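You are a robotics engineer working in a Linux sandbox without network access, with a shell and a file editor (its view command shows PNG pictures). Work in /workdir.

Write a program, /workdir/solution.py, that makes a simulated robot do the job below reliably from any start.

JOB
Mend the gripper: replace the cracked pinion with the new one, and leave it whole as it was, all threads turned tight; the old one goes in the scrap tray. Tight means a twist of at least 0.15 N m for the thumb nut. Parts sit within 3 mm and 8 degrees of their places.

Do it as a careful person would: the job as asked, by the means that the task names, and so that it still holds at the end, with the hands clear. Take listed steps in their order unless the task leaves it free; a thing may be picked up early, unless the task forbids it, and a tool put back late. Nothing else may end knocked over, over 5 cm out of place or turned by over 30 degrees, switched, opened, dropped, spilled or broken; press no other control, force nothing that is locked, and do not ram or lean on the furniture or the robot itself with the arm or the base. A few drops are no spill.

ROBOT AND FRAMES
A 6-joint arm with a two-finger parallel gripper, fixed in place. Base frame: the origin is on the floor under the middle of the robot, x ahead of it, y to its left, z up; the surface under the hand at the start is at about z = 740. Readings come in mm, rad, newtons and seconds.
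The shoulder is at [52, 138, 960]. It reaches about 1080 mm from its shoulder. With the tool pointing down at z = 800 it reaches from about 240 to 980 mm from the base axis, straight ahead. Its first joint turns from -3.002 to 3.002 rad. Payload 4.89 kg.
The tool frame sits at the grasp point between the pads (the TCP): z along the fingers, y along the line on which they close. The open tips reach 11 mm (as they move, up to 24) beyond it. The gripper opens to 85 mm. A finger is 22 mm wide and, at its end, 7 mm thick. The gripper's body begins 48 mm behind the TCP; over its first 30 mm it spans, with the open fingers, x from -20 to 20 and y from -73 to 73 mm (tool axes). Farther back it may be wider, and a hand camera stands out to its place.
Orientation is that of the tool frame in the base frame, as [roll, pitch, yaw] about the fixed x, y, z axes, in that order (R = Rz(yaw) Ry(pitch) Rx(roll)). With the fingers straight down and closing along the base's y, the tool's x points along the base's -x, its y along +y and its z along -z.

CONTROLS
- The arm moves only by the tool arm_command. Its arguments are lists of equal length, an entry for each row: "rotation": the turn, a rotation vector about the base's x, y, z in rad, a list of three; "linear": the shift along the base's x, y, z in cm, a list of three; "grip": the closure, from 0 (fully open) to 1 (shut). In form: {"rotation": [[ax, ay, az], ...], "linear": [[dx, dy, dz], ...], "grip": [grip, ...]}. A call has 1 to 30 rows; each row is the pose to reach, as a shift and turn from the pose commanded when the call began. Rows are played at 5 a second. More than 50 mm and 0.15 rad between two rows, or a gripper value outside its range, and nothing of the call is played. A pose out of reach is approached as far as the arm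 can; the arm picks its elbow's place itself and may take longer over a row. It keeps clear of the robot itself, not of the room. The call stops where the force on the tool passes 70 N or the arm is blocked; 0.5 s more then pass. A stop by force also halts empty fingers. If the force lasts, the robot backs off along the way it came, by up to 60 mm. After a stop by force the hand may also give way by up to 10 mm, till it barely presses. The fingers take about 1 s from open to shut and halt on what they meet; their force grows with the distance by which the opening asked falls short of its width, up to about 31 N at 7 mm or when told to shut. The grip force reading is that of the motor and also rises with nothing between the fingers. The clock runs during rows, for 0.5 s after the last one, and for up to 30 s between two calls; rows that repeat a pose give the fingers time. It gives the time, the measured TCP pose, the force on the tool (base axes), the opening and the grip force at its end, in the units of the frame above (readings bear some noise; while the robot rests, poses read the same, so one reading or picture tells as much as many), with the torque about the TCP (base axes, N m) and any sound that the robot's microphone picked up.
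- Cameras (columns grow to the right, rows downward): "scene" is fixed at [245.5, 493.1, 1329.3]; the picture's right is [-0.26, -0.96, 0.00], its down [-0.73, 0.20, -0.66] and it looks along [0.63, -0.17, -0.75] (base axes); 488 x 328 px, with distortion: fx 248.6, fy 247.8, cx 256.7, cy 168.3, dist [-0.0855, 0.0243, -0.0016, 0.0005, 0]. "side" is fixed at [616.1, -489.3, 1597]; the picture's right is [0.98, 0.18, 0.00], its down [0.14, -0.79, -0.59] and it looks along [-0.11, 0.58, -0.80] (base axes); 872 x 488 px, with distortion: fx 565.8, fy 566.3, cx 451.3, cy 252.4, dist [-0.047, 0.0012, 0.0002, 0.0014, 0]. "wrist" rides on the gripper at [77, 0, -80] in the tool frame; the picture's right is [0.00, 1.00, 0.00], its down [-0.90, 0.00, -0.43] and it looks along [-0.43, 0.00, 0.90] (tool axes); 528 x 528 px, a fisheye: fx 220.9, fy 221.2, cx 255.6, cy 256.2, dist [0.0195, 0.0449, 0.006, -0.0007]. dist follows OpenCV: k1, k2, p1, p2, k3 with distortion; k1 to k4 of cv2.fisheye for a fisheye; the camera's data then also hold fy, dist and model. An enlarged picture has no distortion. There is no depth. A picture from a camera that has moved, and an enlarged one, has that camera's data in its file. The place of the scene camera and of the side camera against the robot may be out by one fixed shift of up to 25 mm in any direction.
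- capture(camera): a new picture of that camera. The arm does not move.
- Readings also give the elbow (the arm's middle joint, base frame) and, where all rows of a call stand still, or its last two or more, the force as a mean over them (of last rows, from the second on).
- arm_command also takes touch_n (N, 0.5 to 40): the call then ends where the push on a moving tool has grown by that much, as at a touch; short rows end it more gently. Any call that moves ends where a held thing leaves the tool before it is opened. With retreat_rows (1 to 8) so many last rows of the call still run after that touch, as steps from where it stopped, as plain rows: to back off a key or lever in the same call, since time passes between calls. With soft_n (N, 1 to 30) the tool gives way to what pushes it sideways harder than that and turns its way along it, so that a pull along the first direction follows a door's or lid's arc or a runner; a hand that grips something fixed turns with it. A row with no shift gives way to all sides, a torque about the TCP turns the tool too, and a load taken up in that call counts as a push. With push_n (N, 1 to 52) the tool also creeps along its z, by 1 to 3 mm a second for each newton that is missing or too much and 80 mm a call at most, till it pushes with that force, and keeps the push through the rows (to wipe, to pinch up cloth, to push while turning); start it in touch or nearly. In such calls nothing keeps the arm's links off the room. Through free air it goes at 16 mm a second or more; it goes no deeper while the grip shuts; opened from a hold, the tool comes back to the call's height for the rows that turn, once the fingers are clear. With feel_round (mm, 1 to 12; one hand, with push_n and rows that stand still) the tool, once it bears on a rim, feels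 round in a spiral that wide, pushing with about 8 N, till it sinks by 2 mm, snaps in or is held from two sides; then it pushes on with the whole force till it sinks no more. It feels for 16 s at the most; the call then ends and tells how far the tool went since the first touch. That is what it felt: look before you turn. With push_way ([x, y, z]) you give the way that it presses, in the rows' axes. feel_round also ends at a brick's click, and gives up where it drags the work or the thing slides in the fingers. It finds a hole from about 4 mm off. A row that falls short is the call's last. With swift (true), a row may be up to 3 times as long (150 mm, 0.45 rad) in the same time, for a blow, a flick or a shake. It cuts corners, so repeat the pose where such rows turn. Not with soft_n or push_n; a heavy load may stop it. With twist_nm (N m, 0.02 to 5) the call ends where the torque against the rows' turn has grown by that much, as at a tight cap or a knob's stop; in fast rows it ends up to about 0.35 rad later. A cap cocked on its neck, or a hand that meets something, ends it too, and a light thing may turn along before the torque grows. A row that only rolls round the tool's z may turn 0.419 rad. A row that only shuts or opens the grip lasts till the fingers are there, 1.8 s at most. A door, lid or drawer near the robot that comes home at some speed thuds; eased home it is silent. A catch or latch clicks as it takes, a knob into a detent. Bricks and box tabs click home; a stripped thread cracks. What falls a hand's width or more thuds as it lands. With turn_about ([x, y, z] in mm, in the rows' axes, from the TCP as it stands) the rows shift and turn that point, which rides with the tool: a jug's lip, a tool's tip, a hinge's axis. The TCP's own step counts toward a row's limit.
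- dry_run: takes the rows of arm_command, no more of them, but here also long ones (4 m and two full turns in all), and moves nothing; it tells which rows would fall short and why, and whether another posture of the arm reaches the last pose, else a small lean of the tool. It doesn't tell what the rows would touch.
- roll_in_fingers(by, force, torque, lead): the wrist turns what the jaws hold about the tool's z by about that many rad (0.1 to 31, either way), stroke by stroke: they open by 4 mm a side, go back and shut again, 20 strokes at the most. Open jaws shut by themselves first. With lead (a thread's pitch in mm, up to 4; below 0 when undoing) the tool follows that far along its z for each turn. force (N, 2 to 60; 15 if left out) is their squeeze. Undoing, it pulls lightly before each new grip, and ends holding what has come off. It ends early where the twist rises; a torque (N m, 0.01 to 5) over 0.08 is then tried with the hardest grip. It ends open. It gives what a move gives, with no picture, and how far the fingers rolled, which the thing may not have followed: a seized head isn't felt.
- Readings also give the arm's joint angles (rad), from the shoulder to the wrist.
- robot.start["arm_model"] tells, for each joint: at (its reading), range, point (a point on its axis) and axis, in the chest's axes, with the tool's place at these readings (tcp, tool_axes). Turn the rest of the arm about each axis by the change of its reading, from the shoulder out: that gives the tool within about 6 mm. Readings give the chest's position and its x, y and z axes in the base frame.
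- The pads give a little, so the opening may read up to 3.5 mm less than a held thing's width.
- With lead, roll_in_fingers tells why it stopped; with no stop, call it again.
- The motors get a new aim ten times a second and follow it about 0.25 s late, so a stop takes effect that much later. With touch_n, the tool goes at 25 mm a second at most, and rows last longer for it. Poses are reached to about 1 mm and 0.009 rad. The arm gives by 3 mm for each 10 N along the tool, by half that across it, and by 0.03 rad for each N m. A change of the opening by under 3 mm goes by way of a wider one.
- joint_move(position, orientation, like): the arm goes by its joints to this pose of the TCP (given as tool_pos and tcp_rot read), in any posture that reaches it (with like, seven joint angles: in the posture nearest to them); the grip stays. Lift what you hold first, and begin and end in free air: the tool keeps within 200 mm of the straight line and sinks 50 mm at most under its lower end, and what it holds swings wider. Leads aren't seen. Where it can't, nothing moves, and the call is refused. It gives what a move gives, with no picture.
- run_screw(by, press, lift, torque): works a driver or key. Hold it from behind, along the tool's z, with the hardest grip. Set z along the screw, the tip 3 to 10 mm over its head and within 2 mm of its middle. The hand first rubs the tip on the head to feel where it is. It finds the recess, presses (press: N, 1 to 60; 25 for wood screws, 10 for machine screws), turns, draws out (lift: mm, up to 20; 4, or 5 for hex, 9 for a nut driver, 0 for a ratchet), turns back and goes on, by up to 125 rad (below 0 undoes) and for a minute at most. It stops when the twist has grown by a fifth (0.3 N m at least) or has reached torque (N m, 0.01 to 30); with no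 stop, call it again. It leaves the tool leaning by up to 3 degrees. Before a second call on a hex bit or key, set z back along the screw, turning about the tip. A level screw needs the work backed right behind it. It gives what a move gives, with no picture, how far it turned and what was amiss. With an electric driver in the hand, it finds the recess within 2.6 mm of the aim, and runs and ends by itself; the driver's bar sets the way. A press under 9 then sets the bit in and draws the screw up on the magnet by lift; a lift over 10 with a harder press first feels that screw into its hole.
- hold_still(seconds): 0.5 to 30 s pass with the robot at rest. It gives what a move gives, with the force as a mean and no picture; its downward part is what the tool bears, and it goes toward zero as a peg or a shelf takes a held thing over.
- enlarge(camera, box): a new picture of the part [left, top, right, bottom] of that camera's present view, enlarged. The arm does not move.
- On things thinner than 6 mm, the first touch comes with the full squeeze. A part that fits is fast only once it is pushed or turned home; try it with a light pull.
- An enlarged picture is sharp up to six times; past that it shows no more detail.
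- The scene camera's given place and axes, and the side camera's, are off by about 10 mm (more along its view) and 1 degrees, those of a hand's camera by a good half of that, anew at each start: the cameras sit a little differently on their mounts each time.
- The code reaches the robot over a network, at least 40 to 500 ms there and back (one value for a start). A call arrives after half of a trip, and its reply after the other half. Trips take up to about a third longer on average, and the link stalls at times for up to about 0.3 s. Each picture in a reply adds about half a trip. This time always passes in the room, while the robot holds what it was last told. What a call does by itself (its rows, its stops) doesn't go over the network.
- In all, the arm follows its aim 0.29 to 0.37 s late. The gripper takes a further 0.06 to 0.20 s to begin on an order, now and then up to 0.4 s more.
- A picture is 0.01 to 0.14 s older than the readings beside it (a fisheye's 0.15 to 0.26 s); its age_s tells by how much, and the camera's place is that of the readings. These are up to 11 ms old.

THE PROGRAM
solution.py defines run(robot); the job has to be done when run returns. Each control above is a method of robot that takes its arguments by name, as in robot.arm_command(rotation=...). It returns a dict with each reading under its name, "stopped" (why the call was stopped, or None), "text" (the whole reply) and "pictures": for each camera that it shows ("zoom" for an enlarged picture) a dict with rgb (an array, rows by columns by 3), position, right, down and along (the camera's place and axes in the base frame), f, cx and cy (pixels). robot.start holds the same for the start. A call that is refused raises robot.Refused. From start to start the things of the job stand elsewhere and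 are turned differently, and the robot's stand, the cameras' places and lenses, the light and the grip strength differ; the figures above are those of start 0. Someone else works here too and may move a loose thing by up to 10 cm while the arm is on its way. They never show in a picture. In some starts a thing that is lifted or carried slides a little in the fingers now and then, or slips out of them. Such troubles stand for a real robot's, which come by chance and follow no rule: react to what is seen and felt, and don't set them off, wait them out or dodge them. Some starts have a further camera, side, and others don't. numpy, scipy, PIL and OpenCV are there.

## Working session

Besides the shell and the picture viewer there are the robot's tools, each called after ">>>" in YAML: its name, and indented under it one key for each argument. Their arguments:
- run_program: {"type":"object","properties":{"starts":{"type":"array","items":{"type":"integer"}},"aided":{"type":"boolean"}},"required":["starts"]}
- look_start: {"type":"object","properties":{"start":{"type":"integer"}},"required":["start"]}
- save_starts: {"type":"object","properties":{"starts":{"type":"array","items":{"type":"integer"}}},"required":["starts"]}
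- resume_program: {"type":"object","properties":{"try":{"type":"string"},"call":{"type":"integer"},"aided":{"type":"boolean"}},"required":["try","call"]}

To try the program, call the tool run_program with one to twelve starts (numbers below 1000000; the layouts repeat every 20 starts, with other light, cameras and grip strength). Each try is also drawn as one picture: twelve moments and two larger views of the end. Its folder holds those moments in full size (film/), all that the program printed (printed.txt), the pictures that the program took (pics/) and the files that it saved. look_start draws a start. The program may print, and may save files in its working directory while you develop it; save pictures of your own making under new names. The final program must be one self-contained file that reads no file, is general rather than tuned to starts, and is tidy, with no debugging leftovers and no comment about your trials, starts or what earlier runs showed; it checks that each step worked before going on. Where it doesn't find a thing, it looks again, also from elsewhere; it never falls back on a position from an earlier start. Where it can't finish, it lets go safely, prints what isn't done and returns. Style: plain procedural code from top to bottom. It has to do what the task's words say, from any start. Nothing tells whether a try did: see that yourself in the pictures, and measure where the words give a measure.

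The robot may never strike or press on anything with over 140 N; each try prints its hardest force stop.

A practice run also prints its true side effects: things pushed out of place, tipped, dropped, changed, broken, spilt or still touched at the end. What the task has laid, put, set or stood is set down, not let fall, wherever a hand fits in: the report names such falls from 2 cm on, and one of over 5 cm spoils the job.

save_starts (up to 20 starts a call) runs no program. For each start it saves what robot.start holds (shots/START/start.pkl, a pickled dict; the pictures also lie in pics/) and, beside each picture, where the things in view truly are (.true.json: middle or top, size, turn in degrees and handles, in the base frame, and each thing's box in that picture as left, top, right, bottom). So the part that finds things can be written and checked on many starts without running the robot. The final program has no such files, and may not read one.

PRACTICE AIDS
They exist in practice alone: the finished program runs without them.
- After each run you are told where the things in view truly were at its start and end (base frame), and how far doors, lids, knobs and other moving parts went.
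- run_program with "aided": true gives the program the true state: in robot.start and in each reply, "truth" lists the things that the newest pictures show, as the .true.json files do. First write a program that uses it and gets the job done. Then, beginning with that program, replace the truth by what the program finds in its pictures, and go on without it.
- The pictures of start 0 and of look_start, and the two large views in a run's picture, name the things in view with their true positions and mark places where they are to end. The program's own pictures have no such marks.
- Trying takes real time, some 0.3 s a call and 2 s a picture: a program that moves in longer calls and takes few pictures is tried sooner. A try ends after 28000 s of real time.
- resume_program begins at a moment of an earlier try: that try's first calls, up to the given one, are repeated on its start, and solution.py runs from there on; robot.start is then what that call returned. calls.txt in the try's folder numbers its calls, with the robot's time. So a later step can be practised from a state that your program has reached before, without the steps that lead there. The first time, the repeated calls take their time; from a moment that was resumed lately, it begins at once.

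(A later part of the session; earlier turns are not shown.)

```bash
cd /workdir && sed -n 420,820p main.py
```

```text
        for score, stride in ((rough, 0.7), (sharp, 0.3)):
            basis = np.diag(steps * stride)[free]
            best = minimize(lambda q: -score((pose + q @ basis)[None])[0], simplex[0], method="Nelder-Mead",
                            options=dict(initial_simplex=simplex, xatol=0.03, fatol=1e-3))
            pose = pose + best.x @ basis
        fits.append((pose, -best.fun))
    return max(fits, key=lambda fit: fit[1])


# ---------------------------------------------------------------- finding the gripper

def red_marks(view):
    """The middles, in pixels, of the small red patches in an enlarged picture."""
    red, green, blue = cv2.GaussianBlur(view["rgb"].astype(np.float32), (0, 0), 0.7).transpose(2, 0, 1)
    mask = (red > 1.45 * green + 8) & (red > 1.15 * blue + 8) & (green < 1.3 * blue + 10)
    count, labels, stats, middles = cv2.connectedComponentsWithStats(mask.astype(np.uint8))
    found = []
    for i in range(1, count):
        depth = (on_plane(view, middles[i], S.origin[2] + MARKS[0, 2]) - view["position"]) @ view["axes"][:, 2]
        if 2 < stats[i, 4] * (depth / view["f"]) ** 2 < 35:
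            weight = cv2.dilate((labels == i).astype(np.uint8), np.ones((5, 5))) * np.clip(red - green - 5, 0, None)
            moments = cv2.moments(weight)
            found.append([moments["m10"] / moments["m00"], moments["m01"] / moments["m00"]])
    return np.array(found).reshape(-1, 2)


def match_marks(view):
    """The gripper's middle and heading from its two pairs of red marks, or None."""
    spots = on_plane(view, red_marks(view), S.origin[2] + MARKS[0, 2])
    pairs = [((a + b) / 2, a - b) for a, b in itertools.combinations(spots, 2) if 5 < np.linalg.norm(a - b) < 12]
    half = MARKS[1::2, :2].mean(0)
    for (a, across), (b, _) in itertools.combinations(pairs, 2):
        heading = np.arctan2(*(a - b)[1::-1]) - np.arctan2(half[1], half[0])
        if abs(np.linalg.norm(a - b) / (2 * np.linalg.norm(half)) - 1) < 0.12 and abs(across @ unit(heading)) < 4:
            return (a + b) / 2 - MARKS[0, 2] * UP, heading
    return None


def blue_places(view):
    """Places with about as much deep blue as the two jaws show, the likeliest first."""
    colours, seen, places = plan_view(view, np.r_[view["position"][:2], TABLE_GUESS + 60], 550, 2.5)
    red, green, blue = colours.transpose(2, 0, 1)
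    density = cv2.GaussianBlur((seen & (blue > 1.5 * green + 5) & (blue > 2.2 * red + 5)).astype(np.float32), (0, 0), 22)
    found = []
    while density.max() > 0.015 and len(found) < 3:
        found.append(places.reshape(-1, 3)[density.argmax()])
        density[np.linalg.norm(places - found[-1], axis=-1) < 160] = 0
    return found


def find_gripper():
    """Look from high up for the blue jaws, and set the work frame roughly by the red marks."""
    high = TABLE_GUESS + 360
    go(np.r_[S.pos[:2], high], lean=(0, 0, 0))
    for reach, bearing in ((680, 0.1), (620, 0.6), (680, -0.4), (820, 0.2), (480, 0.2)):
        go(reach * unit(bearing) + high * UP, bearing, rest=1)
        for place, yaw in itertools.product(blue_places(capture()), (bearing, bearing + 0.8)):
            go(camera_over(place, high + 80 - place[2], yaw), yaw, rest=1)
            match = match_marks(enlarge(place, 125))
            if match:
                S.origin = match[0]
                across = np.arctan2(S.origin[1], S.origin[0]) - np.pi / 2
                S.heading = across + wrap(match[1] - across, np.pi)
                return
    raise Trouble("the gripper was not found")


def calibrate():
    """Fit the work frame and the camera's mount to the red marks as seen from several sides."""
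    sightings = []
    for x, height, turn, tilt in ((100, 290, 0, 0), (-100, 290, 0, 0), (0, 215, 0, -0.4), (0, 215, 0, 0.4),
                                  (0, 190, 1.5, 0), (0, 190, 0, 0), (0, 190, -1.5, 0), (0, 320, -1.5, 0),
                                  (0, 200, -2.3, 0)):
        yaw, lean = S.heading + np.pi / 2 + turn, tilt * unit(S.heading + np.pi / 2)
        go(camera_over(work(x, 0, MARKS[0, 2]), height, yaw, lean), yaw, lean, rest=3)
        view = enlarge(work(0, 0, MARKS[0, 2]), 95)
        match = match_marks(view)
        if match:
            pixels, turned = red_marks(view), Rotation.from_rotvec((S.heading + wrap(match[1] - S.heading, np.pi)) * UP)
            expected = project(view, match[0] + turned.apply(MARKS))
            sightings.append((view, pixels[np.linalg.norm(pixels - expected[:, None], axis=-1).argmin(1)]))
    if len(sightings) < 6:
        raise Trouble("the gripper's red marks were seen too seldom to measure its place")

    def mount(q):
        return S.mount[0] + q[:3], S.mount[1] @ Rotation.from_rotvec(q[3:6] / 100).as_matrix()

    def misfit(q):
        place, axes = mount(q)
        marks = MARKS + np.r_[np.zeros(6), q[10:16]].reshape(4, 3)
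        marks = S.origin + q[6:9] + Rotation.from_rotvec((S.heading + q[9] / 100) * UP).apply(marks)
        errors = [q[:3] / 30, q[3:6] / 5, q[10:16] / 2]
        for view, pixels in sightings:
            pos, rot = view["tool"]
            lens = dict(view, position=pos + rot.apply(place), axes=rot.as_matrix() @ axes)
            errors.append((project(lens, marks) - pixels).ravel())
        return np.concatenate(errors)

    fit = least_squares(misfit, least_squares(misfit, np.zeros(16)).x, loss="soft_l1", f_scale=0.7)
    S.mount, S.origin, S.heading = mount(fit.x), S.origin + fit.x[6:9], S.heading + fit.x[9] / 100
    note("calibration", len(sightings), fit.x, fit.fun.std(), "ERR", wrap(S.origin[:2] - [572.79, 148.4], 35.355), S.origin[2] - 740, np.degrees(S.heading) + 45)
    if np.median(np.abs(fit.fun)) > 1.5:
        raise Trouble("the pictures of the gripper's red marks do not agree")


def jaw_offsets():
    """How far along x each jaw's red mark stands from the housing's."""
    yaw = S.heading + np.pi / 2
    for height, y in ((175, 0), (235, 0), (200, -40)):
        travel(camera_over(work(0, y, 0), 0, yaw), height, yaw)
        view = enlarge(work(0, 0, MARKS[0, 2]), 105)
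        spots = in_work(on_plane(view, red_marks(view), S.origin[2] + MARKS[0, 2]))
        offsets = [[dx for dx, dy, _ in spots - mark if abs(dy) < 3 and abs(dx) < 35] for mark in MARKS]
        note("marks", offsets)
        if all(offsets):
            nearest = np.array([min(found, key=abs) for found in offsets])
            return nearest[2:] - nearest[:2]
    raise Trouble("the jaws' red marks cannot be seen")


# ---------------------------------------------------------------- finding things on the table

def survey(point):
    """A map of the table round the point, which the camera sees from high up and clear of the hand."""
    yaw = S.heading + np.pi / 2
    travel(point + 100 * unit(yaw), OVER, yaw)
    return table_map(capture(), np.r_[point[:2], S.origin[2]])


def cells_of(part, plan):
    """The cells of a plan that the part covers where it lies."""
    middle = part.foot + (part.foot[2] + part.height / 2 - S.origin[2]) * (part.foot - plan.eye) / (plan.eye - part.foot)[2]
    return off_part(part, plan.places - middle, part.yaw) < 3 + part.height / 4


def likely_places(part, plan):
    """Where the plan shows something of the part's size and colour, other than the parts whose places are known."""
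    things = plan.things | ~plan.seen
    for other in S.parts:
        if other is not part and not other.seated:
            things &= ~cells_of(other, plan)

    def wider_than(cells, radius):
        disc = cv2.getStructuringElement(cv2.MORPH_ELLIPSE, (2 * int(radius / plan.scale) + 1,) * 2)
        return cv2.morphologyEx(cells.astype(np.uint8), cv2.MORPH_OPEN, disc) > 0

    small = wider_than(things & plan.seen & ~wider_than(things, part.radius + 14), 4)
    count, labels = cv2.connectedComponents(small.astype(np.uint8))
    found = []
    for cells in (labels == i for i in range(1, count)):
        middle, size = plan.places[cells].mean(0), cells.sum() * plan.scale ** 2 / (np.pi * part.radius * part.length)
        note("  blob", in_work(middle), size, np.median(plan.warmth[cells])) if 0.2 < size < 4 else 0
        if (0.3 < size < 3.5 and (np.median(plan.warmth[cells]) > 0.45) == part.warm
                and np.linalg.norm(within_reach(middle) - middle) < 100):
            toward = plan.eye - middle
            found.append(middle + toward * [1, 1, 0] * part.height / 2 / toward[2])
    return found


def fit_place(part, view, foot, yaw, span, tilt=0.0, turns=0.0):
    """Fit the resting part to a picture, up to span from foot. Returns the fit's score, foot, yaw and tilt."""
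    turned = Rotation.from_rotvec(yaw * UP)
    pose, score = fit_edges(view, resting_edges(part, tilt), (foot, turned), [0, 0, 0, 0, 0, part.hold], [span, span, 0, 0, 0, turns])
    note("  fit", part.name, in_work(foot + turned.apply(pose[:3])), "tilt", round(np.degrees(tilt)), "yaw", round(np.degrees(wrap(yaw + pose[5] - part.hold - S.heading))), score)
    return score, foot + turned.apply(pose[:3]), yaw + pose[5] - part.hold, tilt


def accept(part, fits, least):
    """Take the best of the fits as the part's place, if it is good enough."""
    score, *place = max(fits, key=lambda fit: fit[0])
    if score >= least:
        part.foot, part.yaw, part.tilt = place
    return score >= least


def look_down_on(foot, yaw, radius, width=None):
    travel(foot, OVER if in_work(foot)[1] > FAR else TRAVEL, yaw, width)
    return enlarge(foot + 8 * UP, radius)


def still_there(part):
    """Measure the part afresh where it was left. Returns whether it still stands upright there."""
    view = look_down_on(part.foot, part.yaw, part.length + 15, part.width + 14)
    fits = [fit_place(part, view, part.foot, part.yaw, 5, tilt, 0.08 * bool(part.period))
            for tilt in part.rests if abs(np.sin(tilt)) < 0.01]
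    return accept(part, fits, 0.4) and not part.tilt


def found_at(part, place):
    """Whether the part lies about there on the table, whichever way up."""
    yaw = S.heading + np.pi / 2
    view = look_down_on(place, yaw, part.length + 20, 85)
    return accept(part, [fit_place(part, view, place, yaw, 7, tilt, np.pi if np.sin(tilt) > 0.01 else part.period / 2)
                         for tilt in part.rests], 0.38)


def found_on_gripper(part):
    """Whether the part lies flat on its shaft or stud, on the racks or on the base plate."""
    yaw, post = S.heading + part.approach, part.seat + THREAD_LENGTH * part.threaded * UP
    view = look_down_on(work(0, 20, 55), S.heading + np.pi / 2, 125, 85)
    fits = [fit_place(part, view, post, yaw, 0.8)]
    if not part.period:
        fits += [fit_place(part, view, work(0, y, z), yaw, 75) for y, z in ((0, 55), (-20, 8))]
    found = accept(part, fits, 0.42 if part.period else 0.55)
    part.seated = found and np.linalg.norm((part.foot - post)[:2]) < 3
    if part.seated:
        part.foot, part.yaw = post, yaw
    return found


def locate(part):
    """Look for the part round its last known place, then all over the table."""
    last = part.foot
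    lookouts = [last] + [work(x, y, 0) for y in (-40, 230) for x in (-220, 220, 0, -440, 440)]
    for point in lookouts:
        for place in sorted(likely_places(part, survey(point)), key=lambda place: np.linalg.norm(place - last))[:4]:
            if found_at(part, place):
                return
        if point is last and np.linalg.norm(in_work(last)[:2]) < 170 and found_on_gripper(part):
            return
    raise Trouble(f"the {part.name} was not found")


def free_spot(part, wish, yaw, lean=0.0):
    """A bare place on the table near the wish, where the hand has room to put the part down at that yaw and lean."""
    rot = attitude(yaw, lean * unit(yaw + np.pi / 2))
    tcp = part.grip * UP - rot.apply((TIP + part.tip - part.grip) * UP) + 11 * abs(np.sin(lean)) * UP
    hand = tcp + rot.apply(hand_outline(part.width + 14))
    for x, y in (wish, (-wish[0], wish[1]), (-350, -30), (350, -30)):
        plan = survey(work(x, y, 0))
        along = np.round((part.length - part.radius) * unit(yaw)[1::-1] / plan.scale).astype(int)
        room = np.min([np.roll(depth_in(plan.bare, plan.scale), side * along, (0, 1)) for side in (-1, 0, 1)], 0)
        local = in_work(plan.places)
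        good = (room > part.radius + 28) & (local[..., 1] < FAR - 5)
        good[1::2], good[:, 1::2] = False, False
        cost = np.linalg.norm(local[good] - [x, y, 0], axis=-1)
        for spot in plan.places[good][np.argsort(cost)]:
            if np.allclose(within_reach(spot + tcp + 150 * UP, rot), spot + tcp + 150 * UP) and headroom(spot + hand, 8, plan) > 0:
                return spot
    raise Trouble(f"there is no free place for the {part.name}")


def tray_in(view):
    """The middle of the red tray and the heading of its long side, as the picture shows them, or None."""
    colours, seen, places = plan_view(view, np.r_[view["position"][:2], S.origin[2] + 28], 420, 2.0)
    red, green, blue = colours.transpose(2, 0, 1)
    mask = (seen & (red > 1.8 * green + 5) & (red > 1.6 * blue + 5) & (green < 1.4 * blue + 8)).astype(np.uint8)
    for outline in cv2.findContours(cv2.morphologyEx(mask, cv2.MORPH_CLOSE, np.ones((5, 5))), cv2.RETR_EXTERNAL, cv2.CHAIN_APPROX_SIMPLE)[0]:
        middle, sides, angle = cv2.minAreaRect(places[outline[:, 0, 1], outline[:, 0, 0], :2].astype(np.float32))
        if min(sides) > 90 and max(sides) < 165:
            note("tray", in_work(np.r_[middle, 740]), sides, angle)
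            return np.r_[middle, S.origin[2]], np.radians(angle + 90 * (sides[0] < sides[1]))
    return None


def find_tray():
    """The tray, as seen last from nearly above it."""
    yaw = S.heading + np.pi / 2
    for x in (300, 0, -250, 420, -420):
        point = work(x, 40, 0)
        for height in (TRAVEL + 130, TRAVEL + 50):
            travel(point, height, yaw)
            tray = tray_in(capture())
            if not tray:
                break
            point = tray[0] + 80 * unit(yaw)
        else:
            return tray
    raise Trouble("the scrap tray was not found")


# ---------------------------------------------------------------- handling

def look_in_hand(part, standing=False):
    """Measure the part's pose in the fingers, which it may have slid in.

    While it is still standing where it was taken, its height is known, which shows the measurement's bias.
    """
    pos, rot = tool_pose()
    frame = (pos, rot * DOWN)
    view = enlarge(pos + frame[1].apply(part.held[:3] + part.height / 2 * UP), min(part.length + 14, 72))
    far = Rotation.from_rotvec(part.hold * UP).apply(part.edges[:, :3])[:, 0] > -4
    edges = part.edges[~(far & (part.edges[:, 2] < part.tip))]
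    turns = {np.pi / 2: 0.1, np.pi: 0.005}.get(part.period, 0)
    guess = np.r_[0, 0, -TIP - part.tip, 0, 0, part.hold]
    level = fit_edges(view, edges, frame, guess, [8, 0.6, 8, 0, 0, turns])
    if standing:
        guess[2] = part.foot[2] - pos[2]
        part.held, score = fit_edges(view, edges, frame, guess, [8, 0.6, 0, 0, 0, turns])
        part.bias = np.clip(level[0] - part.held, -2, 2) * [1, 0, 1, 0, 0, 0]
        note("standing", part.name, part.held[:3] - guess[:3], np.degrees(part.held[5]), score, "bias", part.bias[:3], "foot", in_work(foot_in_hand(part)))
        return
    tilted = fit_edges(view, edges, frame, guess, [8, 0.6, 8, 0, 0.25, turns])
    note("in hand", part.name, (level[0] - part.bias - part.held)[:3], np.degrees(level[0][5]), level[1], "|", (tilted[0] - part.bias - part.held)[:3], np.degrees(tilted[0][4:]), tilted[1])
    pose, score = tilted if abs(tilted[0][4]) > 0.04 and tilted[1] > level[1] + 0.04 else level
    if score < 0.25:
        raise Trouble(f"the {part.name} cannot be made out in the fingers")
    part.held = pose - part.bias


def pose_for(part, foot, yaw):
    """The hand's place, yaw and lean that put the held part upright with its foot there."""
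    yaw = yaw - (part.held[5] - part.hold)
    lean = -part.held[4] * unit(yaw + np.pi / 2)
    return foot - (attitude(yaw, lean) * DOWN).apply(part.held[:3]), yaw, lean


def foot_in_hand(part):
    pos, rot = tool_pose()
    return pos + (rot * DOWN).apply(part.held[:3])


def close_on(part, least=None):
    """Shut the fingers. Returns whether they hold something as wide as the part, or as its least extent."""
    go(width=0)
    if S.reply["finger_force"] < 15:
        go(rest=2)
    if not (least or part.width) - 3.5 < S.reply["grip_width"] < part.width + (5 if least else 2):
        return False
    S.holding, S.held_width, part.held = part, S.reply["grip_width"], np.r_[0, 0, -TIP - part.tip, 0, 0, part.hold]
    return True


def let_go(part, gap=14):
    S.holding = None
    go(width=part.width + gap)
    if S.reply["grip_width"] < part.width + gap / 2:
        go(rest=2)


def reach_for(part):
    """From above, bring the open fingers down round the part. Returns whether nothing was in their way."""
    grasp = part.foot + (TIP + part.tip) * UP
    above = part.height - part.tip + 5
    go(grasp + (above + 8) * UP, part.yaw, width=part.width + 14)
    settle(grasp + above * UP)
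    if feel_down(above):
        if S.pos[2] > grasp[2] + 2:
            return False
        go(S.pos + 1.5 * UP)
    else:
        settle(grasp)
    return True


def lift(part):
    """Draw the held part straight up, off its shaft or studs if it is on them."""
    clear = max(S.origin[2] + part.post * part.seated - foot_in_hand(part)[2], 0) + 5
    if move(S.pos + clear * UP, step=4, touch_n=15):
        raise Trouble(f"the {part.name} does not come off")
    part.seated = False


def take(part):
    """Pick the part up from its seat or from the table."""
    if not part.seated and not still_there(part):
        search(part)
        if not still_there(part):
            raise Trouble(f"the {part.name} does not stay where it was found")
    if part.seated:
        travel(part.foot, TRAVEL, part.yaw, width=part.width + 14)
    if not (reach_for(part) and close_on(part)):
        let_go(part)
        raise Trouble(f"the {part.name} could not be picked up")
    look_in_hand(part, standing=True)
    if part.seated and part.threaded:
        unscrew(part)
    lift(part)


def route(part, start, end):
    """Closely spaced points along the shortest way that leads as little as may be over the gripper."""
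    def spaced(corners):
        return np.concatenate([np.linspace(a, b, int(np.linalg.norm(b - a) / 3) + 2) for a, b in zip(corners, corners[1:])])

    start, end = (np.r_[point[:2], S.origin[2]] for point in (start, end))
    corners = [work(x, y, 0) for x in (-135, -38, 38, 135) for y in (-88, 86)]
    tracks = [spaced([start, *via, end]) for count in range(3) for via in itertools.permutations(corners, count)]
    return min(tracks, key=lambda track: len(track) + 5 * (gripper_height(track, part.length) > 0).sum())


def carry(part, foot, yaw, lean=(0, 0, 0), plan=None):
    """Bring the held part above foot, gently and no higher than need be."""
    underside = patch(-part.length, part.length, 0, part.radius, 0)
    underside = Rotation.from_euler("XYZ", part.held[3:]).apply(underside[off_part(part, underside) < 2]) + part.held[:3]
    outline = np.r_[hand_outline(S.held_width), DOWN.apply(underside)]
    track = route(part, foot_in_hand(part), foot)
    turns = np.linspace(np.r_[S.yaw, S.lean], np.r_[yaw, lean], len(track))
    places, heights = [], []
    for point, turn in zip(track, turns):
        rot = attitude(turn[0], turn[1:])
        places.append(point - (rot * DOWN).apply(part.held[:3]))
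        heights.append(max(LOW, 9 - headroom(places[-1] + rot.apply(outline), 6, plan)))
    run = np.r_[0, np.cumsum(np.linalg.norm(np.diff(track, axis=0), axis=1))]
    heights = (np.array(heights) - 3 * np.abs(run - run[:, None])).max(1)
    path = np.r_[[np.r_[S.pos, S.yaw, S.lean]], np.c_[np.array(places) + heights[:, None] * UP, turns]]
    steps = np.diff(path, axis=0)
    clock = np.r_[0, np.cumsum(np.maximum(np.linalg.norm(steps[:, :3], axis=1) / 13, np.linalg.norm(steps[:, 3:], axis=1) / 0.12))]
    ticks = np.r_[np.linspace(0, clock[-1], int(clock[-1]) + 2)[1:], clock[-1], clock[-1]]
    rows = np.array([np.interp(ticks, clock, column) for column in path.T]).T
    note("carry", part.name, len(rows), np.c_[in_work(track)[:, :2], heights][np.linspace(0, len(track) - 1, 7).astype(int)].round().astype(int).tolist())
```

```bash
cd /workdir && sed -n 820,1200p main.py
```

```text
    note("carry", part.name, len(rows), np.c_[in_work(track)[:, :2], heights][np.linspace(0, len(track) - 1, 7).astype(int)].round().astype(int).tolist())
    why = play([(row[:3], row[3], row[4:]) for row in rows])
    if why:
        raise Trouble(f"the arm was stopped while it carried the {part.name}: {why}")


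def lowest(part):
    """The height of the held part's foot, or of the finger tips where they stand out below it."""
    return min(foot_in_hand(part)[2], tool_pose()[0][2] - TIP)


def set_down(part, foot):
    """Stand the held part there. Returns False, with the part still held, if it meets anything higher."""
    yaw, reach = S.heading + np.pi / 2, np.linalg.norm(foot[:2])
    lean = np.clip((reach - 940) / 260, 0, 0.6) * np.cross(foot * [1, 1, 0] / reach, UP)
    carry(part, foot, yaw, lean)
    look_in_hand(part)
    highest = foot[2] + 4 + part.radius * np.linalg.norm(lean)
    if not feel_down(foot_in_hand(part)[2] - foot[2] + 10) or lowest(part) > highest:
        go(S.pos + LOW * UP, step=10)
        return False
    note("down", part.name, in_work(foot_in_hand(part)))
    part.foot, part.yaw = np.r_[foot_in_hand(part)[:2], foot[2]], yaw
    let_go(part)
    go(S.pos + 30 * UP, step=15)
    return True


def park(part, wish):
    """Take the part off the gripper and stand it on the table, unless a slip has left it standing there."""
    if not part.seated:
        return
    spot = free_spot(part, wish, S.heading + np.pi / 2)
    take(part)
    if not set_down(part, spot):
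        raise Trouble(f"the {part.name} could not be put down")


def spot_in_tray():
    """The place on the tray's floor that is as near its middle as the arm easily reaches."""
    middle, heading = find_tray()
    grid = np.array(list(itertools.product(np.linspace(-20, 20, 9), np.linspace(-10, 10, 5))))
    spots = middle + grid @ [unit(heading), unit(heading + np.pi / 2)] + 4 * UP
    return spots[np.argmin(np.linalg.norm(grid, axis=1) + 5 * np.maximum(np.linalg.norm(spots[:, :2], axis=1) - 940, 0))]


def lies_in_tray(part):
    """Whether something of the part's size and brown colour shows within the tray's rim."""
    middle, heading = find_tray()
    colours, _, places = plan_view(enlarge(middle + 10 * UP, 90), middle + 10 * UP, 80, 1.0)
    red, green, blue = colours.transpose(2, 0, 1)
    inside = (np.abs((places - middle) @ unit(heading)) < 62) & (np.abs((places - middle) @ unit(heading + np.pi / 2)) < 52)
    brown = inside & (red > green) & (green > 0.45 * red) & (green > 1.35 * blue + 2)
    note("in tray", brown.sum() / (np.pi * part.radius ** 2))
    return brown.sum() > 0.3 * np.pi * part.radius ** 2


def scrap(part):
    """Take the part off the gripper and stand it in the tray."""
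    spot = spot_in_tray()
    take(part)
    if not set_down(part, spot) or not lies_in_tray(part):
        raise Trouble(f"the {part.name} did not get into the tray")


def set_jaws():
    """Slide the loose jaws to their red marks, where they have left them."""
    for _ in range(3):
        offsets = jaw_offsets()
        if np.abs(offsets).max() < 1.0:
            return
        for x, offset in zip((-57, 57), offsets):
            if abs(offset) > 0.7:
                travel(work(x + offset, 0, 0), TRAVEL, S.heading + np.pi * (x > 0), width=44)
                settle(work(x + offset, 0, 96 + TIP))
                go(width=18, rest=2)
                settle(work(x, 0, 96 + TIP))
                go(width=44, rest=2)
    if np.abs(jaw_offsets()).max() > 2:
        raise Trouble("the jaws do not go to their marks")


def slide_on(part, height):
    """Lower the held part over its shaft or studs till its foot bears at that height over its seat."""
    yaw = S.heading + part.approach
    carry(part, part.seat, yaw)
    start = np.r_[part.seat[:2], S.origin[2] + part.post + 4]
    for dx, dy, turn in ((0, 0, 0), (0, 0, 0), (1, 0, 0.03), (-1, 0, -0.03), (0, 1, -0.03), (0, -1, 0.03)):
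        look_in_hand(part)
        settle(*pose_for(part, start + dx * unit(yaw) + dy * unit(yaw + np.pi / 2), yaw + turn * (part.period == np.pi / 2)))
        bears = feel_down(start[2] - part.seat[2] - height + 8, 5)
        note("slide", part.name, bears, in_work(foot_in_hand(part)), S.reply["force"])
        if bears and lowest(part) < part.seat[2] + height + 1.5:
            return
        go(*pose_for(part, start + 7 * UP, yaw), step=8, rest=2)
    raise Trouble(f"the {part.name} does not go onto its place")


def fit(part):
    """Take the part from the table and put it on its seat."""
    take(part)
    if part.threaded:
        screw_on(part)
    else:
        slide_on(part, 0)
    let_go(part)
    part.foot, part.yaw, part.seated = part.seat, S.heading + part.approach, True
    go(S.pos + 30 * UP, step=15)


# ---------------------------------------------------------------- after a slip

def best_grasp(part, plan):
    """How to take the part as it lies: the TCP's place, the hand's yaw, and its leans in taking and in putting down.

    A lean is about the line on which the fingers close, and raises the camera. The best grasp leaves the
    part most nearly upright, leans least and has room to spare.
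    """
    middle, hand = part.foot + grip_height(part, part.tilt) * UP, hand_outline(part.width + 12)
    options = []
    for turn, lean in itertools.product(np.arange(0, 2 * np.pi - 0.01, part.period or np.pi / 12),
                                        np.radians([0, -11, -22, -33, 11, 22, 33])):
        yaw = neutral_yaw() + wrap(part.yaw + turn - neutral_yaw())
        rot = attitude(yaw, lean * unit(yaw + np.pi / 2))
        square = abs(np.sin(turn) * np.sin(part.tilt)) < 0.01
        tilt = part.tilt * (1 if part.tilt > 3 else np.cos(turn))
        last = np.clip(lean + tilt, -0.78, 1.08) if square else lean
        left = abs(tilt - last + lean) if square else part.tilt + 0.3 + abs(np.sin(2 * turn))
        for depth in ((3, 2, 1, 0, -1) if lean or part.tilt else (part.grip - part.tip,)):
            pos = middle + rot.apply((depth - TIP) * UP)
            points = pos + rot.apply(hand)
            if abs(yaw - neutral_yaw()) < 2.85 and np.allclose(within_reach(pos, rot), pos) and headroom(points, 2, plan) > 0.5:
                spare = sum(headroom(points, margin, plan) > 0.5 for margin in (5, 9, 15))
                cost = 4 * left + 2 * abs(lean) + 0.3 * bool(lean) - 0.15 * spare + 0.05 * abs(yaw - S.heading - part.approach)
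                options.append((cost, pos, yaw, lean, last))
                break
    if not options:
        raise Trouble(f"the hand cannot get at the {part.name}")
    return min(options, key=lambda option: option[0])[1:]


def move_clear(part, plan, pos, yaw, lean, last):
    """Take the part with that grasp, and put it down in the open with the hand at its last lean."""
    spot = free_spot(part, (-230, -80), S.heading, last)
    travel(pos, TRAVEL, yaw, width=part.width + 12)
    go(np.r_[pos[:2], S.pos[2]], lean=lean * unit(yaw + np.pi / 2))
    settle(pos + 20 * UP)
    if feel_down(20):
        go(S.pos + UP)
    if not close_on(part, min(part.width, part.height)):
        note("missed", S.reply["grip_width"])
        let_go(part, 12)
        return
    at, rot = tool_pose()
    part.held = np.r_[(rot * DOWN).inv().apply(part.foot - at), 0, -lean, 0]
    across = unit(S.heading + np.pi / 2)
    carry(part, spot, S.heading, lean * across, plan)
    ahead = attitude(S.heading, last * across).apply(UP)
    go(spot + (part.length / 2 + 20) * UP - (TIP - 2) * ahead, lean=last * across, step=10)
    feel_down(part.length / 2 + 24)
    note("released", in_work(S.pos + (TIP - 2) * ahead), np.degrees(last), S.reply["grip_width"])
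    let_go(part, 9)
    part.foot = spot
    go(S.pos - 30 * ahead + 10 * UP, step=10)
    go(S.pos + 60 * UP, lean=(0, 0, 0))


def search(part):
    """Find the part, and see to it that it is on its seat or upright on the table where the hand can take it."""
    for _ in range(7):
        part.seated = False
        locate(part)
        if part.seated:
            break
        plan = survey(part.foot)
        plan.depth = depth_in(plan.things & ~cells_of(part, plan), plan.scale)
        pos, yaw, lean, last = best_grasp(part, plan)
        note("grasp", part.name, in_work(part.foot), np.degrees([part.tilt, wrap(yaw - S.heading), lean, last]), TRUTH(part))
        if not (part.tilt or lean or part.foot[2] > S.origin[2] + 2):
            part.yaw = yaw
            break
        move_clear(part, plan, pos, yaw, lean, last)
    else:
        raise Trouble(f"the {part.name} could not be stood up")
    part.lost = False


def free_hand():
    """Leave what is held on its shaft or stud if it is on one, else on the table, and lift the hand."""
    part = S.holding
    if part:
        foot = foot_in_hand(part)
        if np.linalg.norm((foot - part.seat)[:2]) > 4 or in_work(foot)[2] > part.post - 2:
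            yaw = S.heading + np.pi / 2
            carry(part, free_spot(part, (-200, -80), yaw), yaw)
            feel_down(in_work(foot_in_hand(part))[2] + 10)
        part.foot = foot_in_hand(part)
        let_go(part, 10)
    travel(S.pos)


def persist(step, part, *more):
    """Do a step; where the part slips or the step fails, find the part again and begin the step anew."""
    for attempt in range(6):
        try:
            if S.holding:
                free_hand()
            if part.lost and step is scrap and lies_in_tray(part):
                return
            if part.lost:
                search(part)
            return step(part, *more)
        except Trouble as trouble:
            note("TROUBLE", trouble, in_work(S.pos))
            print(f"{str(trouble).capitalize()}; trying again." if attempt < 5 else "", end="\n" * (attempt < 5))
            if isinstance(trouble, Slipped):
                S.holding, part.foot = None, foot_in_hand(part)
                S.reply = S.robot.hold_still(seconds=3)
            part.lost, reason = True, trouble
    raise reason


# ---------------------------------------------------------------- the thumb nuts

def stroke_ends():
    """The yaws between which a nut is turned, with the camera kept off the leaflet's side."""
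    middle = S.heading + 1.3
    return max(middle - 2.0, neutral_yaw() - 2.8), min(middle + 2.0, neutral_yaw() + 2.8)


def twist(yaw, **options):
    """Turn the held nut to that yaw, following its thread."""
    return move(S.pos + (yaw - S.yaw) / (2 * np.pi) * THREAD_LEAD * UP, yaw, turn=0.4, **options)


def regrip(nut, yaw, height):
    """Open, turn the hand to that yaw, and take hold again of the nut, which stands so high over its seat."""
    let_go(nut, 9)
    go(yaw=yaw, turn=0.4)
    go(nut.seat + (height + TIP + nut.tip) * UP, yaw, (0, 0, 0))
    if not close_on(nut):
        raise Trouble(f"the {nut.name} is not between the fingers")


def unscrew(nut):
    """Undo the held nut stroke by stroke till it follows a light pull."""
    first, last = stroke_ends()
    height = nut.foot[2] - nut.seat[2]
    for _ in range(16):
        start = S.yaw
        twist(last)
        height = min(height + (S.yaw - start) / (2 * np.pi) * THREAD_LEAD, THREAD_LENGTH)
        if height > THREAD_LENGTH - 1:
            move(S.pos + 4 * UP, step=2, rest=4)
            note("pull", height, in_work(tool_pose()[0]), S.reply["mean force"])
            if S.reply["mean force"][2] > -3:
                return
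            go(S.pos - 4 * UP)
        regrip(nut, first, height)
    raise Trouble(f"the {nut.name} does not come off its stud")


def screw_on(nut):
    """Set the held nut on its stud, run it down and tighten it."""
    slide_on(nut, THREAD_LENGTH)
    last, first = stroke_ends()
    height = THREAD_LENGTH
    for _ in range(16):
        start = S.yaw
        met = twist(last, twist_nm=0.12)
        height = max(height + (S.yaw - start) / (2 * np.pi) * THREAD_LEAD, 0)
        if met and height < 1.2:
            break
        regrip(nut, first, height - 0.3)
    else:
        raise Trouble(f"the {nut.name} does not run down its stud")
    regrip(nut, S.heading + nut.approach, 0)
    look_in_hand(nut)
    note("nut foot", in_work(foot_in_hand(nut)))
    if foot_in_hand(nut)[2] > nut.seat[2] + 1.5:
        raise Trouble(f"the {nut.name} has stopped short of the bridge")
    S.holding = None
    for torque in (0.25, 0.21, 0.18, 0.16):
        S.reply = S.robot.roll_in_fingers(by=2, force=20, torque=torque, lead=THREAD_LEAD)
        adopt_pose()
        note("roll", torque, S.reply["fingers rolled"], S.reply["stopped"])
        if "torque asked" in (S.reply["stopped"] or ""):
            break
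    else:
        raise Trouble(f"the {nut.name} did not come tight")


# ---------------------------------------------------------------- the job

def begin(robot):
    S.robot, S.reply, S.grip, S.holding, S.parts, S.table_tint = robot, robot.start, 0.0, None, [], None
    S.origin, S.heading = TABLE_GUESS * UP, 0.0
    S.shoulder = np.add(robot.start["chest position"], robot.start.get("arm_model", {"point": [[60, 0, 0]]})["point"][0])
    adopt_pose()
    pos, rot = tool_pose()
    S.lens = robot.capture(camera="wrist")["pictures"]["wrist"]
    axes = np.array([S.lens["right"], S.lens["down"], S.lens["along"]], float).T
    S.mount = rot.inv().apply(np.array(S.lens["position"]) - pos), rot.inv().as_matrix() @ axes


def run(robot):
    begin(robot)
    try:
        find_gripper()
        calibrate()
        nuts = [new_part("near thumb nut", NUT, -52, 88, True), new_part("far thumb nut", NUT, 52, 88, True)]
        stack = [new_part("bearing bridge", BRIDGE, 0, 82, False), new_part("bearing", BEARING, 0, 81, False),
                 new_part("spacer bush", BUSH, 0, 69, True)]
        old, new = new_part("cracked pinion", PINION, 0, 45, True), new_part("new pinion", PINION, 0, 45, False)
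        new.foot, new.seated = work(-220, 0, 0), False
        search(new)
        for part, wish in zip(nuts + stack, ((0, -105), (-115, 75), (170, -5), (58, -110), (-56, -110))):
            persist(park, part, wish)
        persist(scrap, old)
        set_jaws()
        for part in [new] + stack[::-1] + nuts:
            persist(fit, part)
        print(jaw_offsets())
    except Trouble as trouble:
        print("Not done:", trouble)
```

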